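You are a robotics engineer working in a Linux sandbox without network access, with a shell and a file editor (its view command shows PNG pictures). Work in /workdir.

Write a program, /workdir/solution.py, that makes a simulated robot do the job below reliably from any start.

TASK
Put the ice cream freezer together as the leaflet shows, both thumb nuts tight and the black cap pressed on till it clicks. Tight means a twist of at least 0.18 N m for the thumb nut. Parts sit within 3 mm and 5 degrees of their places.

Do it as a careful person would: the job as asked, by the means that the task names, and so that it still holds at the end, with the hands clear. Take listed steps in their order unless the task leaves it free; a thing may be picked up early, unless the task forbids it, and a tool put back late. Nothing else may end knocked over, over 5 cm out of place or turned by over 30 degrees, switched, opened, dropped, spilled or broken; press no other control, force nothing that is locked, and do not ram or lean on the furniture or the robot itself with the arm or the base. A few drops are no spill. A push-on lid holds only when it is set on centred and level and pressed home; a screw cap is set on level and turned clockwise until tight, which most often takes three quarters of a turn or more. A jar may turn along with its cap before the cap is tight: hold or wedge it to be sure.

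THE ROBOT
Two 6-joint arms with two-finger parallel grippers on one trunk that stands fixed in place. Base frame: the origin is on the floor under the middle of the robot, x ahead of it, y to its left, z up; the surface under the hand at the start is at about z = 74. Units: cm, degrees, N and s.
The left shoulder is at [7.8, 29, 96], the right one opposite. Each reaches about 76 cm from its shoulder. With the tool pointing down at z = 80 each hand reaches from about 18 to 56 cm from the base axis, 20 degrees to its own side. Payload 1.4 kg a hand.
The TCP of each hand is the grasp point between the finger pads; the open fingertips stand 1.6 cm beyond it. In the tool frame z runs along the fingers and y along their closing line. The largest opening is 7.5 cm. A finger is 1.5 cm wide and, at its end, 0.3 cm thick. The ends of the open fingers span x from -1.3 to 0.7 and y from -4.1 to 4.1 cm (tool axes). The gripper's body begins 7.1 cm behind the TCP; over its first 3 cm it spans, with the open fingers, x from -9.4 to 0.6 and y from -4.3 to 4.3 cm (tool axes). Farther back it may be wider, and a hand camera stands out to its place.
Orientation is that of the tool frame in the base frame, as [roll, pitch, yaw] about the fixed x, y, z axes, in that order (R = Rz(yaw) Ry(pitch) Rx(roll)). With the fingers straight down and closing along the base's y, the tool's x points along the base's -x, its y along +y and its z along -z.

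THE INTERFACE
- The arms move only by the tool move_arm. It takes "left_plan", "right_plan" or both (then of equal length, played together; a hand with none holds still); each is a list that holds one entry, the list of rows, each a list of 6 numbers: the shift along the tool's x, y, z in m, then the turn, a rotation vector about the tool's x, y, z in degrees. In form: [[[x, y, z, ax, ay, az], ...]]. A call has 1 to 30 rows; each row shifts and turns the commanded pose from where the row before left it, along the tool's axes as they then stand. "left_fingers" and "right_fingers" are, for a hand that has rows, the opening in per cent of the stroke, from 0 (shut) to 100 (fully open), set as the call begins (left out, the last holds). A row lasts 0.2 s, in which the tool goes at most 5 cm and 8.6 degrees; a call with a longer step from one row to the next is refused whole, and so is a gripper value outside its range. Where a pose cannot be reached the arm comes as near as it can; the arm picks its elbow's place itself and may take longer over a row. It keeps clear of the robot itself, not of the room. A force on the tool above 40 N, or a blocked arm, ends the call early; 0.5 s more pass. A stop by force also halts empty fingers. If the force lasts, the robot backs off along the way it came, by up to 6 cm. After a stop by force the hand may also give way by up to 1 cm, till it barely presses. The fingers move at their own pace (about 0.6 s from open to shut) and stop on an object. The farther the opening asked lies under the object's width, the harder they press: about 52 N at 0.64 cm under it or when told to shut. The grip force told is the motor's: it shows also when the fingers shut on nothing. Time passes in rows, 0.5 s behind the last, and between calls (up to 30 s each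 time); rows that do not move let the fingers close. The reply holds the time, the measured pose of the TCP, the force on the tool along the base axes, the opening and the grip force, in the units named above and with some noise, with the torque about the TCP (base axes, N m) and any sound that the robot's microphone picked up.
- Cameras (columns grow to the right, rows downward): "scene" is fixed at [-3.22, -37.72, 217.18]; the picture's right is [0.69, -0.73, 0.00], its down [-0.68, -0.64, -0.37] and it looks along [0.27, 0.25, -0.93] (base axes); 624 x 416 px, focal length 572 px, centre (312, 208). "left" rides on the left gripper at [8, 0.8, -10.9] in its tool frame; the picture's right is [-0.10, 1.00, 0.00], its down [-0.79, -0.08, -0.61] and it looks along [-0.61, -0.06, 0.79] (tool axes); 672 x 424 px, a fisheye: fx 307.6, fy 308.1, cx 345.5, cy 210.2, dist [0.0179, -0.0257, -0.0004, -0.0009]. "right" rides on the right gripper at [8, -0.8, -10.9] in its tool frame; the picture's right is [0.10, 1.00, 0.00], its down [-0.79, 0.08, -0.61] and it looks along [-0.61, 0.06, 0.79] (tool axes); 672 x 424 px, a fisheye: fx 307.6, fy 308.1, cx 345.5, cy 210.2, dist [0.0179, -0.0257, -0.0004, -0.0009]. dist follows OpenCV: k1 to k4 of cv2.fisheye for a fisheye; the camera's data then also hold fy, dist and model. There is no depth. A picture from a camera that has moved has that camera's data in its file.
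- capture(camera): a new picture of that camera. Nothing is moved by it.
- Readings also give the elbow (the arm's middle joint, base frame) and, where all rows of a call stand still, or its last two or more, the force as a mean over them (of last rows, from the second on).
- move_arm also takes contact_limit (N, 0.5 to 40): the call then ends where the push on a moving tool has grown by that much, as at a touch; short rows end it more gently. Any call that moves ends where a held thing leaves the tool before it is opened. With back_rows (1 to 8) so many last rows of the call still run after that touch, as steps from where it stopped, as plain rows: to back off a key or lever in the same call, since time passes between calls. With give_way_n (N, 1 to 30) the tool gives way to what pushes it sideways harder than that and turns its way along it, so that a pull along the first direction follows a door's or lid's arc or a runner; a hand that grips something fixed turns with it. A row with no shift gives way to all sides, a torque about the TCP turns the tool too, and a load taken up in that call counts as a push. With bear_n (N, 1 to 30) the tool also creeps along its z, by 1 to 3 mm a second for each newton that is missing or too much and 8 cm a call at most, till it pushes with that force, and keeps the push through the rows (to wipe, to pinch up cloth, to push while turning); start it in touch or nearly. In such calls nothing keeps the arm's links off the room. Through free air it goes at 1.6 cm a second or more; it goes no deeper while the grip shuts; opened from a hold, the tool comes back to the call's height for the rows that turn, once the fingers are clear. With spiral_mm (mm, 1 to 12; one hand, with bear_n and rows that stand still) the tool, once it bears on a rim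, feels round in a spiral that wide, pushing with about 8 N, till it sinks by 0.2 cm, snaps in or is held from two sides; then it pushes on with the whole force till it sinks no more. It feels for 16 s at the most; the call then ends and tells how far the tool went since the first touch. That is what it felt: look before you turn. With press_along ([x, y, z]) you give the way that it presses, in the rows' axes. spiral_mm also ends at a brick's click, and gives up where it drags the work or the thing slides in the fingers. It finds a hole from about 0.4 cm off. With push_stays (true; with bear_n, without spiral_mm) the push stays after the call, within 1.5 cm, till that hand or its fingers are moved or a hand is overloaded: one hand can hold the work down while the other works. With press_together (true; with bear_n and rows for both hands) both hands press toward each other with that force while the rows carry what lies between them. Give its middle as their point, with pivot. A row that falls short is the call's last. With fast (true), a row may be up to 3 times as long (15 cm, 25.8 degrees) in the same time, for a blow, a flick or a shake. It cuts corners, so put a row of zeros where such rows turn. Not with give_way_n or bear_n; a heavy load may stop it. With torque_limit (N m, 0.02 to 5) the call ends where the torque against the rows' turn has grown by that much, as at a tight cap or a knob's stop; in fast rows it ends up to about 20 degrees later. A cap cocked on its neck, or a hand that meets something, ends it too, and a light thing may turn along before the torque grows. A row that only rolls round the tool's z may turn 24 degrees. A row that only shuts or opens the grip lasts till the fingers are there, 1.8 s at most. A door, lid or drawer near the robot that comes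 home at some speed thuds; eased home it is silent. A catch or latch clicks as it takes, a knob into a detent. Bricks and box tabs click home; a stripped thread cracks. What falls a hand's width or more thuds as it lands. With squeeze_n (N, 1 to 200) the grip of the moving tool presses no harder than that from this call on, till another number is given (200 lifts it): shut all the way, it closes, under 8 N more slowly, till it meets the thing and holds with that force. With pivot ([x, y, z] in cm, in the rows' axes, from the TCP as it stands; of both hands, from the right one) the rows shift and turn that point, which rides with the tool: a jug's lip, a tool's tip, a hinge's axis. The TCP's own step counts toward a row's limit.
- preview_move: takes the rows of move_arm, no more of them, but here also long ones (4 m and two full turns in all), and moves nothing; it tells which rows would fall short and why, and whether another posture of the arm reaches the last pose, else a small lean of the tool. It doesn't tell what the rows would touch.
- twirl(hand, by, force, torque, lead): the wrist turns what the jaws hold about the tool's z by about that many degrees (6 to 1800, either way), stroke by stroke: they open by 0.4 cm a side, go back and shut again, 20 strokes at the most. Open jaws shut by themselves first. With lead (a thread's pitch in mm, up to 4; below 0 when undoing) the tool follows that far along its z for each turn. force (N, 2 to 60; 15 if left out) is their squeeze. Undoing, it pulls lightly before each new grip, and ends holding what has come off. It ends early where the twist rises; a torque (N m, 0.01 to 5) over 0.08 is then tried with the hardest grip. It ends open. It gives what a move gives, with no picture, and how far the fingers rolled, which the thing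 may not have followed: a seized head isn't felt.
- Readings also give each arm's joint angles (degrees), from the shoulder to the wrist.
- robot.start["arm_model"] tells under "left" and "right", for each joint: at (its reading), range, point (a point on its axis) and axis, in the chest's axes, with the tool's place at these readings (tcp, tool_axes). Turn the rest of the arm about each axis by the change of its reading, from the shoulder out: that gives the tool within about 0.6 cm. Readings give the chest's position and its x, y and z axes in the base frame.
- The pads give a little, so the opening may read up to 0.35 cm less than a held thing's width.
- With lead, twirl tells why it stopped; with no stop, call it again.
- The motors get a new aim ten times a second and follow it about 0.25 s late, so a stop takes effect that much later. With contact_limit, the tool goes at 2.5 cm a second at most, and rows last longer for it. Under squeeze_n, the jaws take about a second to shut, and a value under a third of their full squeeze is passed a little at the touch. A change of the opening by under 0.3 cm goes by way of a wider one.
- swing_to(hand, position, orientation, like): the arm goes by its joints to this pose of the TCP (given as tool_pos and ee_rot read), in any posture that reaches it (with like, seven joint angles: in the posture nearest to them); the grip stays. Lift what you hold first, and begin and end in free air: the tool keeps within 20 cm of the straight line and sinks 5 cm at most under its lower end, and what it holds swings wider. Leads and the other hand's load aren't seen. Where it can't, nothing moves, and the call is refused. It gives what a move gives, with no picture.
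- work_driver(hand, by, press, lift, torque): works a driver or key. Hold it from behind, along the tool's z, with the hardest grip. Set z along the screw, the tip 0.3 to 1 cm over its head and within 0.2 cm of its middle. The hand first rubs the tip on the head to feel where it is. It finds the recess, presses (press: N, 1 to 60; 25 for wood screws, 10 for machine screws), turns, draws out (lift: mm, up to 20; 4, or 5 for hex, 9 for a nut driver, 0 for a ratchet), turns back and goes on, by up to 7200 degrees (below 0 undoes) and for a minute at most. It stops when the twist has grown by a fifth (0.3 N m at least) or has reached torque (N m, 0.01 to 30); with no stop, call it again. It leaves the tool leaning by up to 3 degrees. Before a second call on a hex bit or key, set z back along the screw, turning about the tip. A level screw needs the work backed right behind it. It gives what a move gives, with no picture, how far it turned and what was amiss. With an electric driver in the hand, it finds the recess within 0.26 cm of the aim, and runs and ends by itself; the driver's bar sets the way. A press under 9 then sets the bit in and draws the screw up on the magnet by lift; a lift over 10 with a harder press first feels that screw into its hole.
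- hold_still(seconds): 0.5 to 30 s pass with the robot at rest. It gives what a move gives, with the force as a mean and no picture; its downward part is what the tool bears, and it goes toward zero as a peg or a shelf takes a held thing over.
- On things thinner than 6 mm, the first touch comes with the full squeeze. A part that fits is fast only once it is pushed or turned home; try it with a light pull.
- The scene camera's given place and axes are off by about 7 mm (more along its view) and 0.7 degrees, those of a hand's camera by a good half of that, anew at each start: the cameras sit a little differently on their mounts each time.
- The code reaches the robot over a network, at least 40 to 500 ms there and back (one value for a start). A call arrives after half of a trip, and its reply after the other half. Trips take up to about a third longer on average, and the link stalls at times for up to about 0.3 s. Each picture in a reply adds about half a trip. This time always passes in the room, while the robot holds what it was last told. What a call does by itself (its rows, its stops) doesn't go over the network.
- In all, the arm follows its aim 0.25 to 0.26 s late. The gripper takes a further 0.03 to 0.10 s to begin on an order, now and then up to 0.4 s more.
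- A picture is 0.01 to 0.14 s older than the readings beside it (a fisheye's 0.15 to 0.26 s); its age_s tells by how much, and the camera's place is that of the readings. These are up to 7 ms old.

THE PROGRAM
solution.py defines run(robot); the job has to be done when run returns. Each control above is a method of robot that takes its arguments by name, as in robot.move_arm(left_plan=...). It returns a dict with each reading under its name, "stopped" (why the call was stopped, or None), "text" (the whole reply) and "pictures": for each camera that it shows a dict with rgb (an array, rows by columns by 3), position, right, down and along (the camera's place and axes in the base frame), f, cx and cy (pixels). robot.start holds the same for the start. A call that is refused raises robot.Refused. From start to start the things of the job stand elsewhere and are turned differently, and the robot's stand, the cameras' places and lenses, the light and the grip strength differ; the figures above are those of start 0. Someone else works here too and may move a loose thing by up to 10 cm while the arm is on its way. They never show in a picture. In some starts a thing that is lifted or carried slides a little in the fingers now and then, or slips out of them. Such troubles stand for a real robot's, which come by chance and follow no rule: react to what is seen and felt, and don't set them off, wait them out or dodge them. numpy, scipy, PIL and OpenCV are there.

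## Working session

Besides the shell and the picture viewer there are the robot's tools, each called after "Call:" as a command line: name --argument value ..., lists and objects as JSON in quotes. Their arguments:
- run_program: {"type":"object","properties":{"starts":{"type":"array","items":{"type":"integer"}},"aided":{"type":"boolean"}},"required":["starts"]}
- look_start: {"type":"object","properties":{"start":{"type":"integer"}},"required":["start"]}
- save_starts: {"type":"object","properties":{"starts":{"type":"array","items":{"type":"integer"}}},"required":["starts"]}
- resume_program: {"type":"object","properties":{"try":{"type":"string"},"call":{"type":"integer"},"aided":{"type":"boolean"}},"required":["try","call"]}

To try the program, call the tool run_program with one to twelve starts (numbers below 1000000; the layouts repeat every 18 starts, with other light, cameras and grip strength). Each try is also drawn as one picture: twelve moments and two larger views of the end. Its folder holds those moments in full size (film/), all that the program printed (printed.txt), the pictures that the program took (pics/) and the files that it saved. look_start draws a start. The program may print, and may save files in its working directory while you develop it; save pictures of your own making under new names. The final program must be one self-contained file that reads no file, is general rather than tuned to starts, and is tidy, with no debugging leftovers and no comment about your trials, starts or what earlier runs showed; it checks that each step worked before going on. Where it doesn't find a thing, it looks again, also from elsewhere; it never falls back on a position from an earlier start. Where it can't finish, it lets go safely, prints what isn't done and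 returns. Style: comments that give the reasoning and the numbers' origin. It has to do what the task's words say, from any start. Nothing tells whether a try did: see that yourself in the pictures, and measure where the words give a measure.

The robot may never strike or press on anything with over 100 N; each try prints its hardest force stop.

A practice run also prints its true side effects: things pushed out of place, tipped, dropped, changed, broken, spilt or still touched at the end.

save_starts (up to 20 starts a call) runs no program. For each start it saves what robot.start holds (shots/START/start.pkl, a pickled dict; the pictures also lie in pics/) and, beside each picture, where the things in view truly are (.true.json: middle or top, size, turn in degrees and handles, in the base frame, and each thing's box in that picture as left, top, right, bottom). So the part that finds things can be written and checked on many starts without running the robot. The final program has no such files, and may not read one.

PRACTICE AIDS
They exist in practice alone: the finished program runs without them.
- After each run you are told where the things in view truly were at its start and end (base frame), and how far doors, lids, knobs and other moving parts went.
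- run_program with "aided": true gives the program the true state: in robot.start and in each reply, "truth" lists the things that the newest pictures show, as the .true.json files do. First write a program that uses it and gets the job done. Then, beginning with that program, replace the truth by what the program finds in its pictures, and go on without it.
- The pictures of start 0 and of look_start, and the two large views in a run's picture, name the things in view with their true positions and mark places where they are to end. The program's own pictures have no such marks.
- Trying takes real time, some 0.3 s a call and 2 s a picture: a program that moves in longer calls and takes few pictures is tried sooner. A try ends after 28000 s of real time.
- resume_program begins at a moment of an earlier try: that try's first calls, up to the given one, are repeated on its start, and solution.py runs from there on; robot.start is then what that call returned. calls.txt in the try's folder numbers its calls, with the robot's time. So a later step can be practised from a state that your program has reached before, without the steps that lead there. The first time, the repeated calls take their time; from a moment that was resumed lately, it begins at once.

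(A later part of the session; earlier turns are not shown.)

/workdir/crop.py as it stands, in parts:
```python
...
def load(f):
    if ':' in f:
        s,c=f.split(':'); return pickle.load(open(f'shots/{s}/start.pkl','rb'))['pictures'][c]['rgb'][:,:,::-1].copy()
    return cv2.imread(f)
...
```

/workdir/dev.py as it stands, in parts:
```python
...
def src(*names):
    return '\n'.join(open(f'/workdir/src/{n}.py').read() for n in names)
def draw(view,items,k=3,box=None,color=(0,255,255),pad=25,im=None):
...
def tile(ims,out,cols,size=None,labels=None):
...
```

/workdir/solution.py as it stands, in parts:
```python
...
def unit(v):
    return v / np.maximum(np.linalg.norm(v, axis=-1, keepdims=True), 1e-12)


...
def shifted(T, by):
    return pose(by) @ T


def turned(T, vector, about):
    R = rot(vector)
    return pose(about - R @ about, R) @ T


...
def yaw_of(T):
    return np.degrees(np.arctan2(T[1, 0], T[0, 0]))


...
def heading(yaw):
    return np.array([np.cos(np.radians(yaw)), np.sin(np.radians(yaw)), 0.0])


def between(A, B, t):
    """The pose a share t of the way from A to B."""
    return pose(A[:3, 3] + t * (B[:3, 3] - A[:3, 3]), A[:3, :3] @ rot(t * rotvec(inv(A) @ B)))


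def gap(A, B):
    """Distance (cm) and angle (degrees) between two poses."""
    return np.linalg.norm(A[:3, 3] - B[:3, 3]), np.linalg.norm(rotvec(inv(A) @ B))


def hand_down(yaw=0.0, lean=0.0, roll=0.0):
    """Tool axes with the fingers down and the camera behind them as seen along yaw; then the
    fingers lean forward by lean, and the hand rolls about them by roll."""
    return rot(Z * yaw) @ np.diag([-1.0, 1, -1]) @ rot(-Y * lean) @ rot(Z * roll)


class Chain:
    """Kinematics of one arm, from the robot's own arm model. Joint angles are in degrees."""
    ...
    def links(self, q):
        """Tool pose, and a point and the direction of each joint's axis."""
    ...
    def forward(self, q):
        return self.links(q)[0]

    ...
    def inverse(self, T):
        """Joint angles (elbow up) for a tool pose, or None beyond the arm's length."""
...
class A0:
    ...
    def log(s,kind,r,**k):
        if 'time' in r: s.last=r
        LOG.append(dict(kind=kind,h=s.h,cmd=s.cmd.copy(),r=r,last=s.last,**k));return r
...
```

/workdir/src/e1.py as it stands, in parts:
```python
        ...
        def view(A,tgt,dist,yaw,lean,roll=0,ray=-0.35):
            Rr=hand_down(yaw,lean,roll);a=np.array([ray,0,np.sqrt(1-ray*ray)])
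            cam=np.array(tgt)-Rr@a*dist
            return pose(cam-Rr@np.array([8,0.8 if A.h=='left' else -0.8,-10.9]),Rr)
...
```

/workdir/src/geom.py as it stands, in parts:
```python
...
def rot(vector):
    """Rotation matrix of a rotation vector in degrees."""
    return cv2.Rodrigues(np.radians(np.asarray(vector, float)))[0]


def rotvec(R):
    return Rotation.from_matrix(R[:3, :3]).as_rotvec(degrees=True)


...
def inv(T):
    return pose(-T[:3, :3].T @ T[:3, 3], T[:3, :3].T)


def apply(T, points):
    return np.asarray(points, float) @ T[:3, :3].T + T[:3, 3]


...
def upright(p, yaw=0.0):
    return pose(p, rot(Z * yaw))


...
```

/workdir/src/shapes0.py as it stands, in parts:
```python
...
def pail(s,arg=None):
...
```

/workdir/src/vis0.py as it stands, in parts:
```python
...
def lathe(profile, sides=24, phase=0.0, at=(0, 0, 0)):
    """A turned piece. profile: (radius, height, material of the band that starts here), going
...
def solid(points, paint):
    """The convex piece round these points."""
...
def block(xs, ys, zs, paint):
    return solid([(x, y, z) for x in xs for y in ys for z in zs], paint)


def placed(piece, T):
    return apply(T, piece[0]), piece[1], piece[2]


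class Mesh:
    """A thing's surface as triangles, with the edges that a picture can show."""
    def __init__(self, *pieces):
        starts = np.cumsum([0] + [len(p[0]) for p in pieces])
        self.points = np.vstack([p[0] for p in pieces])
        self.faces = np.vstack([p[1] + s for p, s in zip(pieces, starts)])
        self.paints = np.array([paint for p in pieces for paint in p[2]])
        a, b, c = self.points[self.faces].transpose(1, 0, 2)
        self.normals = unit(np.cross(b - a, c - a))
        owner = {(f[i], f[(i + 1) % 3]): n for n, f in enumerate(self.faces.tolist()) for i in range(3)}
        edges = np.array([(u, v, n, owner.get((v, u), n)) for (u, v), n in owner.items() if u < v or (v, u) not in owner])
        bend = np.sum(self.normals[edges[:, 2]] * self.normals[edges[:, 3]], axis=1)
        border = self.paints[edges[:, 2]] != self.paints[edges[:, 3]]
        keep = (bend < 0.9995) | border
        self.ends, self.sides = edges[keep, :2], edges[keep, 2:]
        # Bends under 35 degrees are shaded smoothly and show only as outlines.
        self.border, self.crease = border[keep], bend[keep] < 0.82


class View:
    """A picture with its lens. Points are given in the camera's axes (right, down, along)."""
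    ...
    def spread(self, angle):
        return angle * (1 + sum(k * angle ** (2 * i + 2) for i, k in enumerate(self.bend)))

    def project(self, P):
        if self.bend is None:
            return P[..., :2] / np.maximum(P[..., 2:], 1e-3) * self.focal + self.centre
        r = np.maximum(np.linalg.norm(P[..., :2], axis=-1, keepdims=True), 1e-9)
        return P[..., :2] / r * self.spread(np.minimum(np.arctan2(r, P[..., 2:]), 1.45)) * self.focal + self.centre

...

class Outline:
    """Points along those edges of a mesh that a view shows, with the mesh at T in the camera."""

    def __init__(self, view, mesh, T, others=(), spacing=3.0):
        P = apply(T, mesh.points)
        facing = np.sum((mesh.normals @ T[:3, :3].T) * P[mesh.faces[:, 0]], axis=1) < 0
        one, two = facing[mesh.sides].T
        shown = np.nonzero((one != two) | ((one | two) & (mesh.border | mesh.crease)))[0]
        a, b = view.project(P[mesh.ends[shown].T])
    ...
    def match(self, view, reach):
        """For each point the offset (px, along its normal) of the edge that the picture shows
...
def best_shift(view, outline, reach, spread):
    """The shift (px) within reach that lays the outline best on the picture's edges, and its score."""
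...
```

```bash
cd /workdir && cat >> src/geom.py <<'E'


def adjoint(T):
    """Restates a small motion (shift in cm, turn in rad) from the axes of T in those that T is given in."""
    A = np.zeros((6, 6))
    A[:3, :3] = A[3:, 3:] = T[:3, :3]
    A[:3, 3:] = np.cross(T[:3, 3], T[:3, :3].T).T
    return A


def nudge(motion):
    return pose(motion[:3], rot(np.degrees(motion[3:])))


def motion_of(T):
    return np.r_[T[:3, 3], np.radians(rotvec(T))]


def doubt(shift, turn):
    """Standard deviations of a pose, from cm and degrees (each one number or three)."""
    return np.r_[np.ones(3) * shift, np.radians(np.ones(3) * turn)]
E
cp src/vis0.py src/vis.py && cat >> src/vis.py <<'E'


def pixel_rates(view, T, outline):
    """How far each point of the outline moves in the picture per unit of a small motion of its mesh."""
    moved = [view.project(apply(T @ nudge(1e-4 * m), outline.points)) for m in np.eye(6)]
    return np.stack([(m - outline.pixels) / 1e-4 for m in moved], axis=-1)


class Fit:
    """Lays a mesh on a picture's edges, starting from the pose T (in the camera) whose error has
    the covariance S. Gives the motion from T, its information, and how well the picture agrees."""

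    def __init__(self, view, mesh, T, S, others=()):
        self.motion, self.information, self.support, self.count = np.zeros(6), np.zeros((6, 6)), 0.0, 0
        self.outline = outline = Outline(view, mesh, T, others)
        if len(outline.pixels) < 10:
            return
        self.count = len(outline.pixels)
        rates = pixel_rates(view, T, outline)
        blur = np.sqrt(np.einsum('nij,jk,nik->n', rates, S, rates).mean())
        reaches = [3, 2, 2]
        if blur > 1.5:
            shift, _ = best_shift(view, outline, int(min(2.5 * blur + 2, 70)), 1 if blur < 5 else 2)
            mean = rates.mean(axis=0)
            self.motion = S @ mean.T @ np.linalg.solve(mean @ S @ mean.T + 0.3 * np.eye(2), shift)
            apart = rates - mean
            rest = np.sqrt(np.einsum('nij,jk,nik->n', apart, S, apart).mean())
            reaches = [r for r in (12, 9, 7, 5, 4) if r < 2.5 * rest + 3] + reaches
        prior = np.linalg.inv(S)
        for reach in reaches:
            now = T @ nudge(self.motion)
            self.outline = outline = Outline(view, mesh, now, others)
            self.count = len(outline.pixels)
            if self.count < 10:
                return
            offset, clear = outline.match(view, reach)
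            A = np.einsum('ni,nij->nj', outline.normals, pixel_rates(view, now, outline))
            # An edge is found to about 0.3 px, but neighbours share their errors (shading, bevels,
            # the model's own), so that a long outline is worth no more than some 25 points.
            scale = max(0.6, reach / 3.5)
            worth = clear * np.where(outline.strong, 1, 0.5) / (1 + self.count / 25) / (0.5 * scale) ** 2
            step = np.zeros(6)
            for _ in range(5):
                weight = worth / (1 + ((offset - A @ step) / scale) ** 2)
                self.information = A.T @ (A * weight[:, None])
                step = np.linalg.solve(self.information + prior, A.T @ (weight * offset) - prior @ self.motion)
            self.motion = motion_of(nudge(self.motion) @ nudge(step))
        self.agrees = np.minimum(2 * clear, 1) * (np.abs(offset - A @ step) < 1.1)
        self.support = np.average(self.agrees, weights=np.where(outline.strong, 1, 0.3))
        self.surprise = np.sqrt(self.motion @ prior @ self.motion)
E
cat > src/belief.py <<'E'
class Belief:
    """One Kalman filter over the arms' errors, the cameras' mounts and the parts' poses. It keeps
    what they have in common, so that a part seen beside the pail is known well against the pail
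    even while both are known poorly in the room."""

    def __init__(self):
        self.P, self.members = np.zeros((0, 0)), []

    def claim(self, member, spread):
        n = len(self.P)
        self.P = np.pad(self.P, (0, len(spread)))
        self.P[n:, n:] = np.diag(np.square(spread))
        self.members.append(member)
        return slice(n, len(self.P))

    def loosen(self, slot, spread):
        self.P[slot, slot] += np.diag(np.square(spread))

    def forget(self, slot, spread):
        self.P[slot], self.P[:, slot] = 0, 0
        self.loosen(slot, spread)

    def against(self, thing, other):
        """Rates of the thing's motion (in its own axes) as seen from the other, or from the room."""
        return adjoint(inv(thing.pose())) @ (thing.rates() - (other.rates() if other else 0))

    def covariance(self, H):
        return H @ self.P @ H.T + 1e-9 * np.eye(len(H))

    def settle(self, H, motion, information):
        """Takes in a finding that moved the best guess of H x by motion, with that information."""
        S, PH = self.covariance(H), self.P @ H.T
        change = PH @ np.linalg.solve(S, motion)
        self.P -= PH @ np.linalg.solve(np.eye(len(H)) + information @ S, information) @ PH.T
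        self.P = (self.P + self.P.T) / 2
        for member in self.members:
            member.absorb(change[member.slot])

    def measure(self, H, value, spread):
        S, noise = self.covariance(H), np.diag(np.square(spread))
        self.settle(H, S @ np.linalg.solve(S + noise, value), np.linalg.inv(noise))


class Thing:
    """Something with an estimated pose on its holder: an arm, another thing, or (None) the room."""

    def __init__(self, belief, name, mesh, holder=None, local=np.eye(4), spread=np.zeros(6)):
        self.belief, self.name, self.mesh, self.holder, self.local = belief, name, mesh, holder, local
        self.slot = belief.claim(self, spread)

    def pose(self):
        return self.holder.pose() @ self.local if self.holder else self.local

    def rates(self):
        """Its motion in the room's axes per unit of each of the filter's unknowns."""
        J = self.holder.rates() if self.holder else np.zeros((6, len(self.belief.P)))
        J[:, self.slot] += adjoint(self.pose())
        return J

    def absorb(self, change):
        self.local = self.local @ nudge(change)

    def put(self, holder, local, spread):
        """Starts afresh from this pose."""
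        self.holder, self.local = holder, local
        self.belief.forget(self.slot, spread)

    def pass_to(self, holder, spread):
        """From now on it moves with this holder; the change itself may have moved it by spread."""
        A = np.eye(len(self.belief.P))
        A[self.slot] = self.belief.against(self, holder)
        self.belief.P = A @ self.belief.P @ A.T
        self.holder, self.local = holder, inv(holder.pose()) @ self.pose() if holder else self.pose()
        self.belief.loosen(self.slot, spread)

    def expect(self, other, T, spread):
        """Takes in that it lies at the pose T (room axes) against the other, within spread."""
        self.belief.measure(self.belief.against(self, other), motion_of(inv(self.pose()) @ T), spread)
E
cat > src/parts.py <<'E'
TABLE = 74.0


def mark(radius, height, paint, sides=16, phase=0.0, at=(0, 0, 0)):
    """The mouth of a hole in a level face."""
    return lathe([(radius + 0.03, height + 0.003, paint), (radius, height + 0.003, 'hole'), (0, height + 0.003, 'hole')], sides, phase, at)


def around(pieces, count):
    return [placed(piece, upright((0, 0, 0), 360 * i / count)) for i in range(count) for piece in pieces]


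# The parts, measured from close pictures. Each has its origin under its axis and z up.
FLOOR, RIM, EAR, STUD, STUD_TOP = 1.17, 12.89, 14.19, 10.0, 15.9
PAIL = Mesh(
    lathe([(0, 0, 'green'), (7.55, 0, 'green'), (7.69, 1.66, 'hoop'), (7.77, 2.63, 'green'), (8.35, 9.72, 'hoop'),
           (8.43, 10.67, 'green'), (8.6, RIM, 'green'), (7.69, RIM, 'green'), (6.77, FLOOR, 'wood'), (0, FLOOR, 'wood')], 16),
    lathe([(4.97, FLOOR, 'iron'), (4.97, 2.11, 'iron'), (4.11, 2.11, 'iron'), (4.11, FLOOR, 'iron')], 32),
    *around([solid([(x, y, z) for y in (-1.3, 1.3) for x, z in ((8.3, EAR), (11.3, EAR), (11.3, 13.41), (8.27, 9.35))], 'iron'),
             lathe([(0.23, EAR, 'tin'), (0.23, 15.8, 'tin'), (0.15, STUD_TOP, 'tin'), (0, STUD_TOP, 'tin')], 12, at=(STUD, 0, 0))], 2))
CANISTER = Mesh(lathe([(0, 0, 'tin'), (4, 0, 'tin'), (4, 11.2, 'tin'), (3.7, 11.2, 'tin'), (3.7, 0.4, 'tin'), (0, 0.4, 'tin')], 40))
DASHER = Mesh(
    lathe([(0, 0.1, 'iron'), (0.48, 0.1, 'iron'), (0.48, 13.7, 'iron'), (0, 13.7, 'iron')], 16),
    block((-0.34, 0.34), (-0.34, 0.34), (13.7, 14.8), 'iron'),
    lathe([(0.3, 14.8, 'iron'), (0.3, 15.68, 'iron'), (0.2, 15.8, 'iron'), (0, 15.8, 'iron')], 12),
    *around([block((2.68, 3.5), (-0.29, 0.29), (0.3, 9.27), 'wood'), block((0.3, 3.35), (-0.25, 0.25), (0, 0.3), 'iron'),
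             block((0.3, 2.68), (-0.19, 0.19), (4.43, 5.02), 'iron'), block((0.3, 2.68), (-0.19, 0.19), (8.49, 9.08), 'iron')], 4))
LID = Mesh(lathe([(0, 0, 'tin'), (3.6, 0, 'tin'), (3.6, 0.35, 'tin'), (4.25, 0.35, 'tin'), (4.25, 0.74, 'tin'), (1.57, 0.89, 'tin'),
                  (1.57, 2.35, 'tin'), (0.54, 2.35, 'hole'), (0, 2.35, 'hole')], 40))
BRIDGE = Mesh(block((-11.35, 11.35), (-1.52, 1.52), (0.15, 0.9), 'red'), mark(0.56, 0.9, 'red'), *around([mark(0.34, 0.9, 'red', at=(STUD, 0, 0))], 2))
CRANK = Mesh(
    block((-1.1, 1.1), (-1.1, 1.1), (0, 1.22), 'red'), mark(0.53, 1.22, 'red', 4, 45), block((1.1, 6.76), (-0.57, 0.57), (0, 0.85), 'red'),
    lathe([(0.53, 0.85, 'wood'), (0.77, 2, 'wood'), (1.06, 3.47, 'wood'), (0.96, 4.6, 'wood'), (0.82, 5, 'wood'), (0, 5, 'wood')], 20, at=(5.75, 0, 0)))
NUT = Mesh(lathe([(0, 0, 'brass'), (1.38, 0, 'brass'), (1.38, 1.5, 'brass'), (0.3, 1.5, 'hole'), (0, 1.5, 'hole')], 32))
CAP = Mesh(lathe([(0, 0, 'black'), (0.95, 0, 'black'), (0.95, 1.1, 'black'), (0.88, 1.55, 'black'), (0.45, 1.74, 'black'), (0, 1.8, 'black')]))


def finger_pieces(width):
    """The two fingers at this opening, in tool axes: cross-sections measured from the hand's camera."""
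    pieces = []
    for side in (-1, 1):
        tip, kink, root, foot = ([(x, side * (width / 2 + y), z) for x, y in ((0.655, inner), (0.655, outer), (back, inner), (back, back_outer))]
                                 for z, inner, outer, back, back_outer in ((1.25, 0, 0.27, -0.58, 0.27), (-1.42, 0.08, 0.75, -2.9, 0.65),
                                                                           (-5.4, 0.3, 2.42, -6, 1), (-7.2, 0.3, 2.42, -8, 1)))
        pieces += [solid(tip + kink, 'black'), solid(kink + root + foot, 'black')]
    return pieces


PALM = block((-9, 0.9), (-6, 6), (-11, -6.6), 'black')
WRIST = [block((-8.2, -0.6), (-3.8, 3.8), (-24, -11), 'black'), block((5.8, 10.6), (-2.4, 2.4), (-14.2, -9.4), 'black'), block((-1, 7), (-1.5, 1.5), (-16, -11.5), 'black')]
E
```

```text
(no output)
```

```bash
cd /workdir && cat > src/arm.py <<'E'
class Arm:
    """One arm. Its readings come from the motors; the true joint angles differ from them by an
    offset, a sag under the hand's weight, play in the gears and a small wobble, all estimated."""

    def __init__(self, rig, side):
        self.rig, self.side, belief = rig, side, rig.belief
        start = rig.robot.start
        self.chain = Chain(start['arm_model'][side], np.array(start['chest position']))
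        self.slot = belief.claim(self, np.repeat([2.5, 0.4, 0.08, WOBBLE], 6))
        self.errors, self.play, self.q, self.width = np.zeros(24), np.zeros(6), None, None
        self.errors[12] = 0.15
        self.hand = Thing(belief, side + ' hand', None, self)
        self.read(start)
        self.aim = self.reading
        self.mount = inv(self.reading) @ View(start['pictures'][side]).pose
        self.camera = Thing(belief, side + ' camera', None, self, self.mount, doubt(0.4, 0.35))

    def read(self, reply):
        side = self.side
        self.reading = pose(reply[side + '_tool_pos'], Rotation.from_euler('xyz', reply[side + '_ee_rot'], degrees=True).as_matrix())
        self.force, self.torque = np.array(reply[side + '_contact_force']), np.array(reply[side + '_ft_torque'])
        self.grip = reply[side + '_gripper_force']
        if self.width != reply[side + '_gripper_width']:
            self.width = reply[side + '_gripper_width']
            self.fingers = Mesh(*finger_pieces(self.width), PALM)
            self.hand.mesh = Mesh(*finger_pieces(self.width), PALM, *WRIST)
        # The pose is told more finely than the joint angles, so these are worked back from it.
        told, q = np.array(reply[side + '_joint angles'])[self.chain.used], self.chain.inverse(self.reading)
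        q = told if q is None or np.abs(q - told).max() > 1 else q
        travel = np.zeros(6) if self.q is None else q - self.q
        travel = np.sign(travel) * np.maximum(np.abs(travel) - 0.06, 0)  # less the readings' noise
        self.q, self.play = q, np.clip(self.play - travel / 0.15, -1, 1)
        keep = np.r_[np.ones(18), np.exp(-np.abs(travel) / 0.7)]
        belief = self.rig.belief
        self.errors *= keep
        belief.P[self.slot] *= keep[:, None]
        belief.P[:, self.slot] *= keep
        belief.loosen(self.slot, np.r_[0.015 * np.sqrt(np.abs(travel)), np.zeros(12), WOBBLE * np.sqrt(1 - keep[18:] ** 2)])
        self.absorb(0)

    def basis(self, q):
        """The joints' errors (degrees) per unit of each unknown."""
        T, points, axes = self.chain.links(q)
        lever = np.sum(axes * np.cross(apply(T, [-3.5, 0, -9.5]) - points, -Z), axis=1)
        return np.hstack([np.eye(6), np.diag(lever / 30), np.diag(self.play), np.eye(6)])

    def absorb(self, change):
        self.errors += change
        B = self.basis(self.q)
        self.true, points, axes = self.chain.links(self.q + B @ self.errors)
        self.screws = np.radians(np.vstack([np.cross(points, axes).T, axes.T])) @ B

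    def pose(self):
        return self.true

    def rates(self):
        J = np.zeros((6, len(self.rig.belief.P)))
        J[:, self.slot] = self.screws
        return J

    def joints_for(self, T):
        """The readings at which the tool is truly at T, or None."""
        q = self.chain.inverse(T)
        return None if q is None else q - self.basis(q) @ self.errors

    def slack(self, T):
        """How many degrees the pose keeps from the nearest joint limit (below 0: out of reach)."""
        q = self.chain.inverse(T)
        if q is None:
            return -90.0
        q = q - self.errors[:6]
        # The elbow is straight at 14 degrees; near that the arm cannot be steered outward.
        return min(np.min(q - self.chain.low), np.min(self.chain.high - q), (q[2] - 22) / 2)

    def send(self, aims, fingers=None, **options):
        """Plays these commanded poses, a row each."""
        if fingers is not None:
            options[self.side + '_fingers'] = float(np.clip(100 * fingers / 7.5, 0, 100))
        for first in range(0, len(aims), 30):
            rows = []
            for T in aims[first:first + 30]:
                step = inv(self.aim) @ T
                rows.append([float(v) for v in (*step[:3, 3] / 100, *rotvec(step))])
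                self.aim = T
            reply = self.rig.call('move_arm', **{self.side + '_plan': [rows]}, **options)
            if reply['stopped'] or any('out of reach' in key for key in reply):
                self.aim = self.reading
                break
        return reply

    def glide(self, *poses, pace=3.0, rest=2, **options):
        """Takes the tool along straight lines through these true poses, pace cm a row at most."""
        aims, last = [], self.aim
        for T in poses:
            goal = self.chain.forward(self.joints_for(T))
            far, angle = gap(last, goal)
            count = int(max(1, np.ceil(far / pace), np.ceil(angle / min(7.5, 2.5 * pace + 2))))
            aims += [between(last, goal, (i + 1) / count) for i in range(count)]
            last = goal
        return self.send(aims + [last] * rest, **options)

    def swing(self, T):
        goal = self.chain.forward(self.joints_for(T))
        self.rig.call('swing_to', hand=self.side, position=goal[:3, 3].tolist(),
                      orientation=Rotation.from_matrix(goal[:3, :3]).as_euler('xyz', degrees=True).tolist())
        self.aim = goal


WOBBLE = 0.12  # degrees that a joint may lie off after a move, beyond what is modelled


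class Rig:
    """The robot, with both arms and what is known of them."""

    def __init__(self, robot):
        self.robot, self.belief, self.parts = robot, Belief(), []
        self.left, self.right = self.arms = [Arm(self, 'left'), Arm(self, 'right')]

    def call(self, name, **arguments):
        reply = getattr(self.robot, name)(**arguments)
        for arm in self.arms:
            arm.read(reply)
        return reply

    def other(self, arm):
        return self.arms[arm is self.left]

    def view(self, arm, picture=None):
        """A picture from the arm's camera, with the hand's own fingers masked out."""
        view = View(picture or self.robot.capture(camera=arm.side)['pictures'][arm.side])
        view.arm, view.whole = arm, view.free
        view.free = view.free * (cv2.dilate(shadow(view, arm.fingers, inv(arm.camera.local)), np.ones((7, 7), np.uint8)) == 0)
        return view

    def hiders(self, view, thing):
        """What may stand between the camera and the thing, as (mesh, pose in the camera)."""
        C = inv(view.arm.camera.pose())
        T = C @ thing.pose()
        middle = apply(T, thing.mesh.middle)
        found = []
        for other in [self.other(view.arm).hand, *self.parts]:
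            if other is not thing and getattr(other, 'seen', True):
                U = C @ other.pose()
                m = apply(U, other.mesh.middle)
                along = np.clip(m @ unit(middle), 0, np.linalg.norm(middle))
                if np.linalg.norm(m - along * unit(middle)) < other.mesh.radius + thing.mesh.radius:
                    found.append((other.mesh, U))
        return found

    def sight(self, view, thing, need=0.55):
        """Looks for the thing where it is believed to be, and takes in what the picture shows.
        Gives the fit; its 'good' tells whether the thing was there."""
        camera = view.arm.camera
        H = self.belief.against(thing, camera)
        fit = Fit(view, thing.mesh, inv(camera.pose()) @ thing.pose(), self.belief.covariance(H), self.hiders(view, thing))
        fit.good = fit.support >= need and fit.surprise < 6
        if fit.good:
            self.belief.settle(H, fit.motion, fit.information)
        return fit

    def calibrate(self, view):
        """The fingers' outline in the camera's own picture tells how it sits on its mount."""
        arm, free = view.arm, view.free
        view.free, view.maps = view.whole.copy(), {}
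        view.free[285:] = 0  # lower down the picture shows the palm, which is modelled only roughly
        H = self.belief.against(arm.hand, arm.camera)
        fit = Fit(view, arm.fingers, inv(arm.camera.local), self.belief.covariance(H), rims_only=True)
        if fit.support > 0.5:
            self.belief.settle(H, fit.motion, fit.information)
        view.free, view.maps = free, {}
        return fit
E
python3 - <<'E'
import re
s=open('/workdir/src/vis.py').read()
s=s.replace("""        a, b, c = self.points[self.faces].transpose(1, 0, 2)
        self.normals""","""        self.middle = (self.points.min(axis=0) + self.points.max(axis=0)) / 2
        self.radius = np.linalg.norm(self.points - self.middle, axis=1).max()
        a, b, c = self.points[self.faces].transpose(1, 0, 2)
        self.normals""")
s=s.replace("def __init__(self, view, mesh, T, S, others=()):","def __init__(self, view, mesh, T, S, others=(), rims_only=False):")
s=s.replace("worth = clear * np.where(outline.strong, 1, 0.5)","worth = clear * np.where(outline.strong, 1, 0.5 * (not rims_only))")
s=s.replace("weights=np.where(outline.strong, 1, 0.3))","weights=np.where(outline.strong, 1, 1e-3 if rims_only else 0.3))")
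s=s.replace("""class Outline:""",'''def shadow(view, mesh, T):
    """The pixels that a mesh at T (in the camera) covers."""
    corners = apply(T, mesh.points)[mesh.faces]
    corners = corners[(np.sum((mesh.normals @ T[:3, :3].T) * corners[:, 0], axis=1) < 0) & (corners[..., 2].max(axis=1) > 0)]
    shares = np.linspace(0, 0.8, 5)[:, None]  # a fisheye bends straight edges
    rims = corners[:, :, None] * (1 - shares) + np.roll(corners, -1, axis=1)[:, :, None] * shares
    mask = np.zeros(view.rgb.shape[:2], np.uint8)
    for rim in np.round(view.project(rims.reshape(-1, 15, 3)) * 4).astype(np.int32):
        cv2.fillPoly(mask, [rim], 1, shift=2)
    return mask


class Outline:''')
open('/workdir/src/vis.py','w').write(s)
E
cat > src/devbase.py <<'E'
import pickle,time,os,traceback
np.set_printoptions(precision=2,suppress=True,linewidth=190)
class Recorder:
    def __init__(s,robot): s.r=robot;s.start=robot.start;s.Refused=robot.Refused;s.log=[('start',{},robot.start)];s.n=0
    def __getattr__(s,name):
        def f(**kw):
            s.n+=1
            try: r=getattr(s.r,name)(**kw)
            except s.Refused as e: s.log.append((name,kw,str(e)));print('REFUSED',name,e);raise
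            s.log.append((name,kw,r));s.last=r
            if name!='capture':
                known=('stopped','text','time','pictures','truth','chest position','chest axes')
                extra={k:v for k,v in r.items() if k not in known and not k.startswith(('left_','right_')) and 'joints allow' not in k}
                if extra or r.get('stopped'): print('   #',s.n,name,r.get('stopped'),extra)
            return r
        return f
    def save(s):
        out=[]
        for n,k,r in s.log:
            if isinstance(r,dict) and r.get('pictures'):
                r=dict(r,pictures={c:dict(p,rgb=cv2.imencode('.png',p['rgb'])[1]) for c,p in r['pictures'].items()})
            out.append((n,k,r))
        pickle.dump(out,open('log.pkl','wb'))
def load_log(run):
    L=pickle.load(open(glob.glob(f'/workdir/runs/{int(run):03d}_*/log.pkl')[0],'rb'))
    for n,k,r in L:
        if isinstance(r,dict):
            for p in (r.get('pictures') or {}).values(): p['rgb']=cv2.imdecode(p['rgb'],1)
    return L
class Replay:
    class Refused(Exception): pass
    def __init__(s,run): s.log=load_log(run);s.start=s.log[0][2];s.n=0
    def __getattr__(s,name):
        def f(**kw):
            s.n+=1
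            if s.n>=len(s.log): raise SystemExit('end of log')
            n,k,r=s.log[s.n]
            if n!=name or k.get('camera')!=kw.get('camera'): raise SystemExit(f'replay differs at {s.n}: {n} {k.get("camera")} vs {name} {kw.get("camera")}')
            if isinstance(r,str): raise s.Refused(r)
            s.last=r;return r
        return f
    def save(s): pass
TN={'pail':'freezer pail','canister':'cream canister','dasher':'dasher','lid':'canister lid','bridge':'bridge','crank':'crank','nut':'thumb nut','cap':'crank cap'}
def true_poses(things,name):
    out=[]
    for t in things:
        if t['name']==TN[name]:
            T=upright([*t['centre'][:2],t['foot_top_z'][0]],t['yaw'])
            out.append(T@pose([-2.9,0,0]) if name=='crank' else T)
    return out
def all_truth(start):
    import json
    T={}
    for c in ['scene','left','right']:
        for t in json.load(open(f'/workdir/shots/{start%18}/pics/000_{c}.true.json'))['things']: T[(t['name'],tuple(t['centre']))]=t
    return list(T.values())
def start_no(): return int(os.getcwd().split('start')[-1].split('_')[0])
def p6(T): return np.r_[T[:3,3],rotvec(T)]
def overlay(rig,view,things=None,k=2):
    im=cv2.resize(view.rgb[:,:,::-1],None,fx=k,fy=k,interpolation=cv2.INTER_CUBIC)
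    for t in things or rig.parts:
        if not getattr(t,'seen',True): continue
        try: o=Outline(view,t.mesh,inv(view.arm.camera.pose())@t.pose(),rig.hiders(view,t))
        except Exception: continue
        for p in o.pixels: cv2.circle(im,tuple(np.round(((p+.5)*k-.5)*4).astype(int)),3,(0,255,255),-1,cv2.LINE_AA,2)
    return im
E
cat > src/e2.py <<'E'
def viewpose(A,tgt,dist,yaw,lean,roll=0,ray=-0.35):
    Rr=hand_down(yaw,lean,roll);a=np.array([ray,0,np.sqrt(1-ray*ray)])
    return pose(np.array(tgt)-Rr@a*dist-Rr@A.camera.local[:3,3],Rr)
def az(A,p): return np.degrees(np.arctan2(p[1]-A.chain.base[1],p[0]-A.chain.base[0]))
def setup(robot,start):
    rig=Rig(robot);th=all_truth(start);P={}
    for name,mesh in dict(pail=PAIL,canister=CANISTER,dasher=DASHER,lid=LID,bridge=BRIDGE,crank=CRANK,nut=NUT,cap=CAP).items():
        for i,T in enumerate(true_poses(th,name)):
            t=Thing(rig.belief,name+('2' if i else ''),mesh,None,T,doubt((.1,.1,.03),(.1,.1,.5)));rig.parts.append(t);P[t.name]=t
    for A in rig.arms:
        v=rig.view(A,robot.start['pictures'][A.side]);f=rig.calibrate(v);print(A.side,'mount',f.support,p6(inv(A.mount)@A.camera.local))
        see(rig,A,rig.view(A,robot.start['pictures'][A.side]))
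    return rig,P
def see(rig,A,v=None,only=None):
    v=v or rig.view(A);s=[]
    for t in only or sorted(rig.parts,key=lambda t:['pail','bridge','crank','lid','canister','dasher','nut','nut2','cap'].index(t.name)):
        f=rig.sight(v,t)
        if f.count: s.append(f'{t.name}{"" if f.good else "!!"} {f.support:.2f}/{getattr(f,"surprise",0):.1f}')
    print('  see',rig.robot.n,A.side,', '.join(s),'| off',A.errors[:6])
    cv2.imwrite(f'o{rig.robot.n:03d}_{A.side}.jpg',overlay(rig,v))
    return v
def show(A,t='',T=None):
    print(t,A.side,'#',A.rig.robot.n,'true',A.pose()[:3,3],'' if T is None else ('err',A.pose()[:3,3]-T[:3,3],rotvec(A.pose()@inv(T))),'F',A.force,A.torque,'w',A.width,A.grip)
def main(robot,start):
    rig,P=setup(robot,start);L,R=rig.arms;pail=P['pail'];c=pail.pose()[:3,3]
    R.glide(viewpose(R,c+Z*12,32,az(R,c),35));see(rig,R)
    for yaw,lean,roll in [(20,25,0),(-25,20,40),(0,5,0)]:
        T=viewpose(L,c+Z*13,24,az(L,c)+yaw,lean,roll);print(L.slack(T));L.glide(T);see(rig,L)
    # grip the near wall of the pail
    yaw=yaw_of(pail.pose())+90;yaw+=180*(heading(yaw)@heading(az(L,c))>0)
    G=pose(c+heading(yaw)*8.0+Z*11.8,hand_down(yaw+90,0));G2=pose(G[:3,3],hand_down(yaw-90,0))
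    G=max([G,G2],key=L.slack);print('slack',L.slack(G),L.slack(shifted(G,Z*7)))
    L.glide(shifted(G,Z*7),fingers=4);see(rig,L);see(rig,R)
    L.glide(G,pace=1.5);show(L,'at',G);see(rig,L)
    L.glide(G,rest=5,fingers=0);show(L,'shut',G);see(rig,L)
    r=rig.call('hold_still',seconds=1);show(L,'still')
    pail.pass_to(L,doubt(.2,2))
    for dz in (1,2,3):
        L.glide(shifted(G,Z*dz),pace=.5);show(L,'lift',shifted(G,Z*dz));see(rig,R,only=[pail]);print(p6(pail.pose()));rig.belief.loosen(pail.slot,doubt(.3,3))
    G3=turned(shifted(G,[-9,-2,0]),Z*-40,c+[-9,-2,0])
    if L.slack(G3)<0: G3=turned(shifted(G,[-9,-2,0]),Z*40,c+[-9,-2,0])
    L.glide(shifted(G3,Z*3),pace=1);show(L,'carry',shifted(G3,Z*3));see(rig,R,only=[pail]);print(p6(pail.pose()))
    L.glide(G3,pace=.5);show(L,'down',G3)
    L.glide(G3,rest=4,fingers=4);L.glide(shifted(G3,Z*10));pail.pass_to(None,doubt(.5,4));see(rig,R,only=[pail]);print(p6(pail.pose()))
    # the hands look at each other
    T=pose([36,0,103],hand_down(-30,30));L.glide(T,fingers=7.5)
    for yaw,lean,d,z in [(60,45,33,110),(45,60,30,110)]:
        T=viewpose(R,[30,4,z],d,yaw,lean);print(R.slack(T))
        if R.slack(T)>0: R.glide(T);v=rig.view(R);cv2.imwrite(f'hand{robot.n}.jpg',overlay(rig,v,[L.hand]))
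def run(robot):
    rec=Recorder(robot)
    try: main(rec,start_no())
    except Exception: traceback.print_exc(file=__import__('sys').stdout)
    finally: rec.save()
E
cat > mk.sh <<'E'
#!/bin/bash
cd /workdir; for n in "$@"; do cat src/$n.py; echo; echo; done > solution.py; python3 -m py_compile solution.py
E
chmod +x mk.sh; cat > t8.py <<'E'
from dev import *
exec(src('geom','vis','belief','parts','arm','devbase','e2'))
class Fake:
    n=0
os.chdir('v')
for s in [0,1,2,4,8,13]:
    r=Fake();r.start=pickle.load(open(f'/workdir/shots/{s}/start.pkl','rb'));t=time.time();print('start',s);setup(r,s);print(time.time()-t)
E
python3 t8.py
```

```text
start 0
left mount 0.781012488663893 [-0.06 -0.12 -0.23  0.   -0.05 -0.38]
  see 0 left pail 0.94/2.5, bridge 0.99/1.8, crank 0.95/0.6, lid 0.71/1.5, canister 0.83/2.0, dasher 0.89/1.1, nut2 0.71/0.7, cap 0.97/0.9 | off [ 1.63 -2.16  2.78 -3.62  1.3   0.31]
right mount 0.7579956556316241 [-0.61 -0.04 -0.25 -0.27  0.11  0.11]
  see 0 right pail 0.94/1.0, bridge 0.87/3.1, crank 0.92/1.9, dasher 0.71/0.7, nut2 0.74/0.7, cap 0.94/1.1 | off [ 1.88  0.35 -0.36  1.47  2.3   2.4 ]
0.625370979309082
start 1
left mount 0.4331531360260598 [0. 0. 0. 0. 0. 0.]
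  see 0 left pail 0.94/1.7, bridge 0.78/2.0, crank 0.94/0.7, lid 0.78/1.3, canister 0.72/1.4, dasher 0.87/1.5, nut2 0.69/0.7, cap 0.96/0.4 | off [ 0.95 -1.83  0.25  1.23  1.81  2.88]
right mount 0.4663598634908183 [0. 0. 0. 0. 0. 0.]
  see 0 right pail 0.56/1.5, bridge 0.95/2.6, crank 0.78/1.2, lid 0.77/2.9, canister 0.85/2.2, dasher 0.91/1.7, nut!! 0.00/0.0, nut2 0.67/1.8, cap 0.92/0.7 | off [-1.57  2.63 -1.09 -0.39 -0.12 -2.93]
0.6315658092498779
start 2
left mount 0.7443937754209351 [ 0.25 -0.11  0.34 -0.15  0.03 -0.18]
  see 0 left pail 0.88/2.2, bridge 0.97/2.0, lid 0.63/2.6, canister 0.76/1.4, dasher 0.76/1.0, nut 0.69/0.6, nut2 0.67/0.4, cap 0.91/0.6 | off [ 0.65  2.3  -1.93  2.26  3.66 -2.82]
right mount 0.7526884580522935 [-0.18  0.08 -0.13 -0.08  0.03  0.14]
  see 0 right pail 0.94/2.0, bridge 0.97/1.6, crank 0.89/0.8, lid 0.79/2.7, canister 0.89/1.9, dasher 0.82/2.2, nut 0.67/1.7, nut2 0.73/1.6, cap 0.96/2.4 | off [-1.18  1.24 -1.25  1.76 -1.91 -2.81]
0.6514120101928711
start 4
left mount 0.7745664094566344 [ 0.11 -0.4   0.3  -0.12  0.06  0.16]
  see 0 left pail 0.95/1.2, bridge 0.96/1.6, lid 0.79/1.0, canister 0.87/1.2, dasher 0.85/1.4, nut2 0.93/0.6 | off [ 1.03  0.63  0.03  0.06  2.46 -0.87]
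right mount 0.7565882380540067 [ 0.32 -0.34  0.56  0.16  0.29  0.31]
  see 0 right pail 0.90/0.7, bridge 0.92/1.7, crank 0.96/0.8, lid 0.84/0.3, dasher 0.82/1.1, nut 0.85/0.9, nut2 0.76/0.5, cap 0.96/0.4 | off [ 0.2   0.36  0.42 -0.4   1.05  1.12]
0.612513542175293
start 8
left mount 0.7681442728356956 [-0.04 -0.09 -1.04 -0.23 -0.11  0.05]
  see 0 left pail 0.96/0.8, bridge 0.93/1.0, crank 0.94/0.8, lid 0.66/0.8, canister 0.93/1.3, dasher 0.88/1.0, nut 0.75/1.0, nut2 0.70/1.0, cap 0.98/0.5 | off [-0.17 -0.32  0.73 -0.56  0.52  1.5 ]
right mount 0.7588042387924644 [ 0.13  0.38 -0.25 -0.09  0.14 -0.1 ]
  see 0 right pail 0.96/2.5, bridge 0.92/2.5, crank 0.90/0.6, canister 0.99/1.9, dasher 0.78/1.8, nut 0.87/0.5, nut2 0.77/0.2, cap 0.98/1.0 | off [ 2.25 -0.46  0.59  0.17  2.74 -4.7 ]
0.623497724533081
start 13
left mount 0.7664650173854344 [ 0.02 -0.04 -0.12  0.01 -0.14 -0.12]
  see 0 left pail 0.93/2.9, bridge 0.88/0.7, crank 0.92/1.4, lid 1.00/1.2, canister 0.75/2.0, dasher 0.83/0.8, nut 0.84/1.2, nut2 0.85/0.4, cap 0.95/0.6 | off [-1.23  2.16 -1.8   1.63 -2.81  5.77]
right mount 0.7570247327973579 [ 0.36  0.09 -0.1  -0.19  0.05 -0.05]
  see 0 right pail 0.95/1.6, bridge 0.80/1.6, crank 0.97/2.3, lid 0.75/2.8, dasher 0.86/1.3, nut 0.81/1.9, nut2 0.85/1.0, cap 0.98/0.6 | off [-0.72 -1.69  2.16 -2.27  0.01  0.06]
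0.5873887538909912
```

```bash
cd /workdir && cat > t8.py <<'E'
from dev import *
exec(src('geom','vis','belief','parts','arm','devbase','e2'))
class Fake:
    n=0
ims=[]
for s in range(18):
    if s==15: continue
    r=Fake();r.start=pickle.load(open(f'/workdir/shots/{s}/start.pkl','rb'));rig=Rig(r)
    for A in rig.arms:
        v=rig.view(A,r.start['pictures'][A.side]);f=rig.calibrate(v);print(s,A.side,A.width,round(f.support,2),np.r_[f.motion[:3],np.degrees(f.motion[3:])],v.focal,v.centre,v.bend)
        if s in(1,8): ims.append(draw(v,[f.outline.pixels[f.outline.strong]],2,(120,130,580,320)))
tile(ims,'v/a.png',2)
E
python3 t8.py
```

```text
0 left 7.5 0.78 [-0.24  0.05  0.11 -0.27 -0.03  0.27] [307.6 308.1] [345.5 210.2] [ 0.02 -0.03 -0.   -0.  ]
0 right 7.5 0.76 [-0.07  0.6   0.21  0.18  0.26 -0.02] [307.6 308.1] [345.5 210.2] [ 0.02 -0.03 -0.   -0.  ]
1 left 7.5 0.43 [-0.19 -0.32 -0.33  0.43 -0.18 -0.22] [307.6 308.1] [345.5 210.2] [ 0.02 -0.03 -0.   -0.  ]
1 right 7.5 0.47 [ 0.58 -0.18  0.53  0.1   0.29  0.03] [307.6 308.1] [345.5 210.2] [ 0.02 -0.03 -0.   -0.  ]
2 left 7.49 0.74 [ 0.17 -0.25 -0.32 -0.1   0.14  0.17] [307.6 308.1] [345.5 210.2] [ 0.02 -0.03 -0.   -0.  ]
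2 right 7.49 0.75 [ 0.01  0.17  0.17  0.11  0.07 -0.09] [307.6 308.1] [345.5 210.2] [ 0.02 -0.03 -0.   -0.  ]
3 left 7.49 0.79 [-0.21 -0.15  0.42  0.19  0.11  0.05] [307.6 308.1] [345.5 210.2] [ 0.02 -0.03 -0.   -0.  ]
3 right 7.49 0.72 [0.61 0.21 0.16 0.04 0.4  0.06] [307.6 308.1] [345.5 210.2] [ 0.02 -0.03 -0.   -0.  ]
4 left 7.5 0.77 [-0.09 -0.13 -0.46  0.13  0.14 -0.09] [307.6 308.1] [345.5 210.2] [ 0.02 -0.03 -0.   -0.  ]
4 right 7.5 0.76 [ 0.01 -0.39 -0.67  0.4  -0.2  -0.07] [307.6 308.1] [345.5 210.2] [ 0.02 -0.03 -0.   -0.  ]
5 left 7.49 0.76 [-0.28  0.13  0.48 -0.27 -0.08  0.06] [307.6 308.1] [345.5 210.2] [ 0.02 -0.03 -0.   -0.  ]
5 right 7.49 0.7 [ 0.69 -0.33  0.36  0.34  0.35 -0.08] [307.6 308.1] [345.5 210.2] [ 0.02 -0.03 -0.   -0.  ]
6 left 7.49 0.74 [-0.09  0.14  0.19 -0.01  0.21 -0.04] [307.6 308.1] [345.5 210.2] [ 0.02 -0.03 -0.   -0.  ]
6 right 7.49 0.76 [ 0.3  -0.05 -0.6   0.28  0.03 -0.06] [307.6 308.1] [345.5 210.2] [ 0.02 -0.03 -0.   -0.  ]
7 left 7.5 0.71 [ 0.8   0.08  0.05 -0.07  0.25 -0.07] [307.6 308.1] [345.5 210.2] [ 0.02 -0.03 -0.   -0.  ]
7 right 7.5 0.73 [-0.25  0.2   0.41  0.26 -0.05 -0.06] [307.6 308.1] [345.5 210.2] [ 0.02 -0.03 -0.   -0.  ]
8 left 7.5 0.77 [-0.67 -0.    0.8  -0.08  0.22 -0.11] [307.6 308.1] [345.5 210.2] [ 0.02 -0.03 -0.   -0.  ]
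8 right 7.5 0.76 [ 0.15 -0.17  0.44  0.06  0.09  0.16] [307.6 308.1] [345.5 210.2] [ 0.02 -0.03 -0.   -0.  ]
9 left 7.49 0.78 [-0.1   0.44 -0.34 -0.15  0.25 -0.07] [307.6 308.1] [345.5 210.2] [ 0.02 -0.03 -0.   -0.  ]
9 right 7.49 0.76 [ 0.44 -0.45 -0.29  0.23 -0.03 -0.  ] [307.6 308.1] [345.5 210.2] [ 0.02 -0.03 -0.   -0.  ]
10 left 7.5 0.78 [-0.38  0.13  0.53 -0.29  0.22  0.09] [307.6 308.1] [345.5 210.2] [ 0.02 -0.03 -0.   -0.  ]
10 right 7.5 0.76 [-0.24 -0.09  0.58  0.36  0.08 -0.01] [307.6 308.1] [345.5 210.2] [ 0.02 -0.03 -0.   -0.  ]
11 left 7.5 0.78 [ 0.23  0.   -0.38 -0.26  0.13  0.21] [307.6 308.1] [345.5 210.2] [ 0.02 -0.03 -0.   -0.  ]
11 right 7.5 0.76 [-0.04 -0.45  0.47  0.32  0.09 -0.01] [307.6 308.1] [345.5 210.2] [ 0.02 -0.03 -0.   -0.  ]
12 left 7.49 0.74 [ 0.44  0.12 -0.68  0.01  0.28 -0.09] [307.6 308.1] [345.5 210.2] [ 0.02 -0.03 -0.   -0.  ]
12 right 7.49 0.73 [-0.4  -0.09  0.71  0.19  0.1   0.08] [307.6 308.1] [345.5 210.2] [ 0.02 -0.03 -0.   -0.  ]
13 left 7.5 0.77 [-0.11 -0.    0.07 -0.18 -0.03  0.01] [307.6 308.1] [345.5 210.2] [ 0.02 -0.03 -0.   -0.  ]
13 right 7.5 0.76 [ 0.01 -0.37  0.16  0.02  0.19  0.07] [307.6 308.1] [345.5 210.2] [ 0.02 -0.03 -0.   -0.  ]
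14 left 7.5 0.78 [-0.07  0.02  0.49  0.01  0.13 -0.05] [307.6 308.1] [345.5 210.2] [ 0.02 -0.03 -0.   -0.  ]
14 right 7.5 0.74 [-0.29 -0.37  0.73  0.32  0.16  0.05] [307.6 308.1] [345.5 210.2] [ 0.02 -0.03 -0.   -0.  ]
16 left 7.51 0.76 [ 0.08  0.06  0.43 -0.01  0.08 -0.11] [307.6 308.1] [345.5 210.2] [ 0.02 -0.03 -0.   -0.  ]
16 right 7.51 0.77 [ 0.65 -0.1  -0.    0.43  0.28 -0.02] [307.6 308.1] [345.5 210.2] [ 0.02 -0.03 -0.   -0.  ]
17 left 7.5 0.74 [ 0.18 -0.01  0.12  0.05  0.04 -0.1 ] [307.6 308.1] [345.5 210.2] [ 0.02 -0.03 -0.   -0.  ]
17 right 7.5 0.76 [-0.04 -0.22  0.19  0.26  0.24  0.04] [307.6 308.1] [345.5 210.2] [ 0.02 -0.03 -0.   -0.  ]
```

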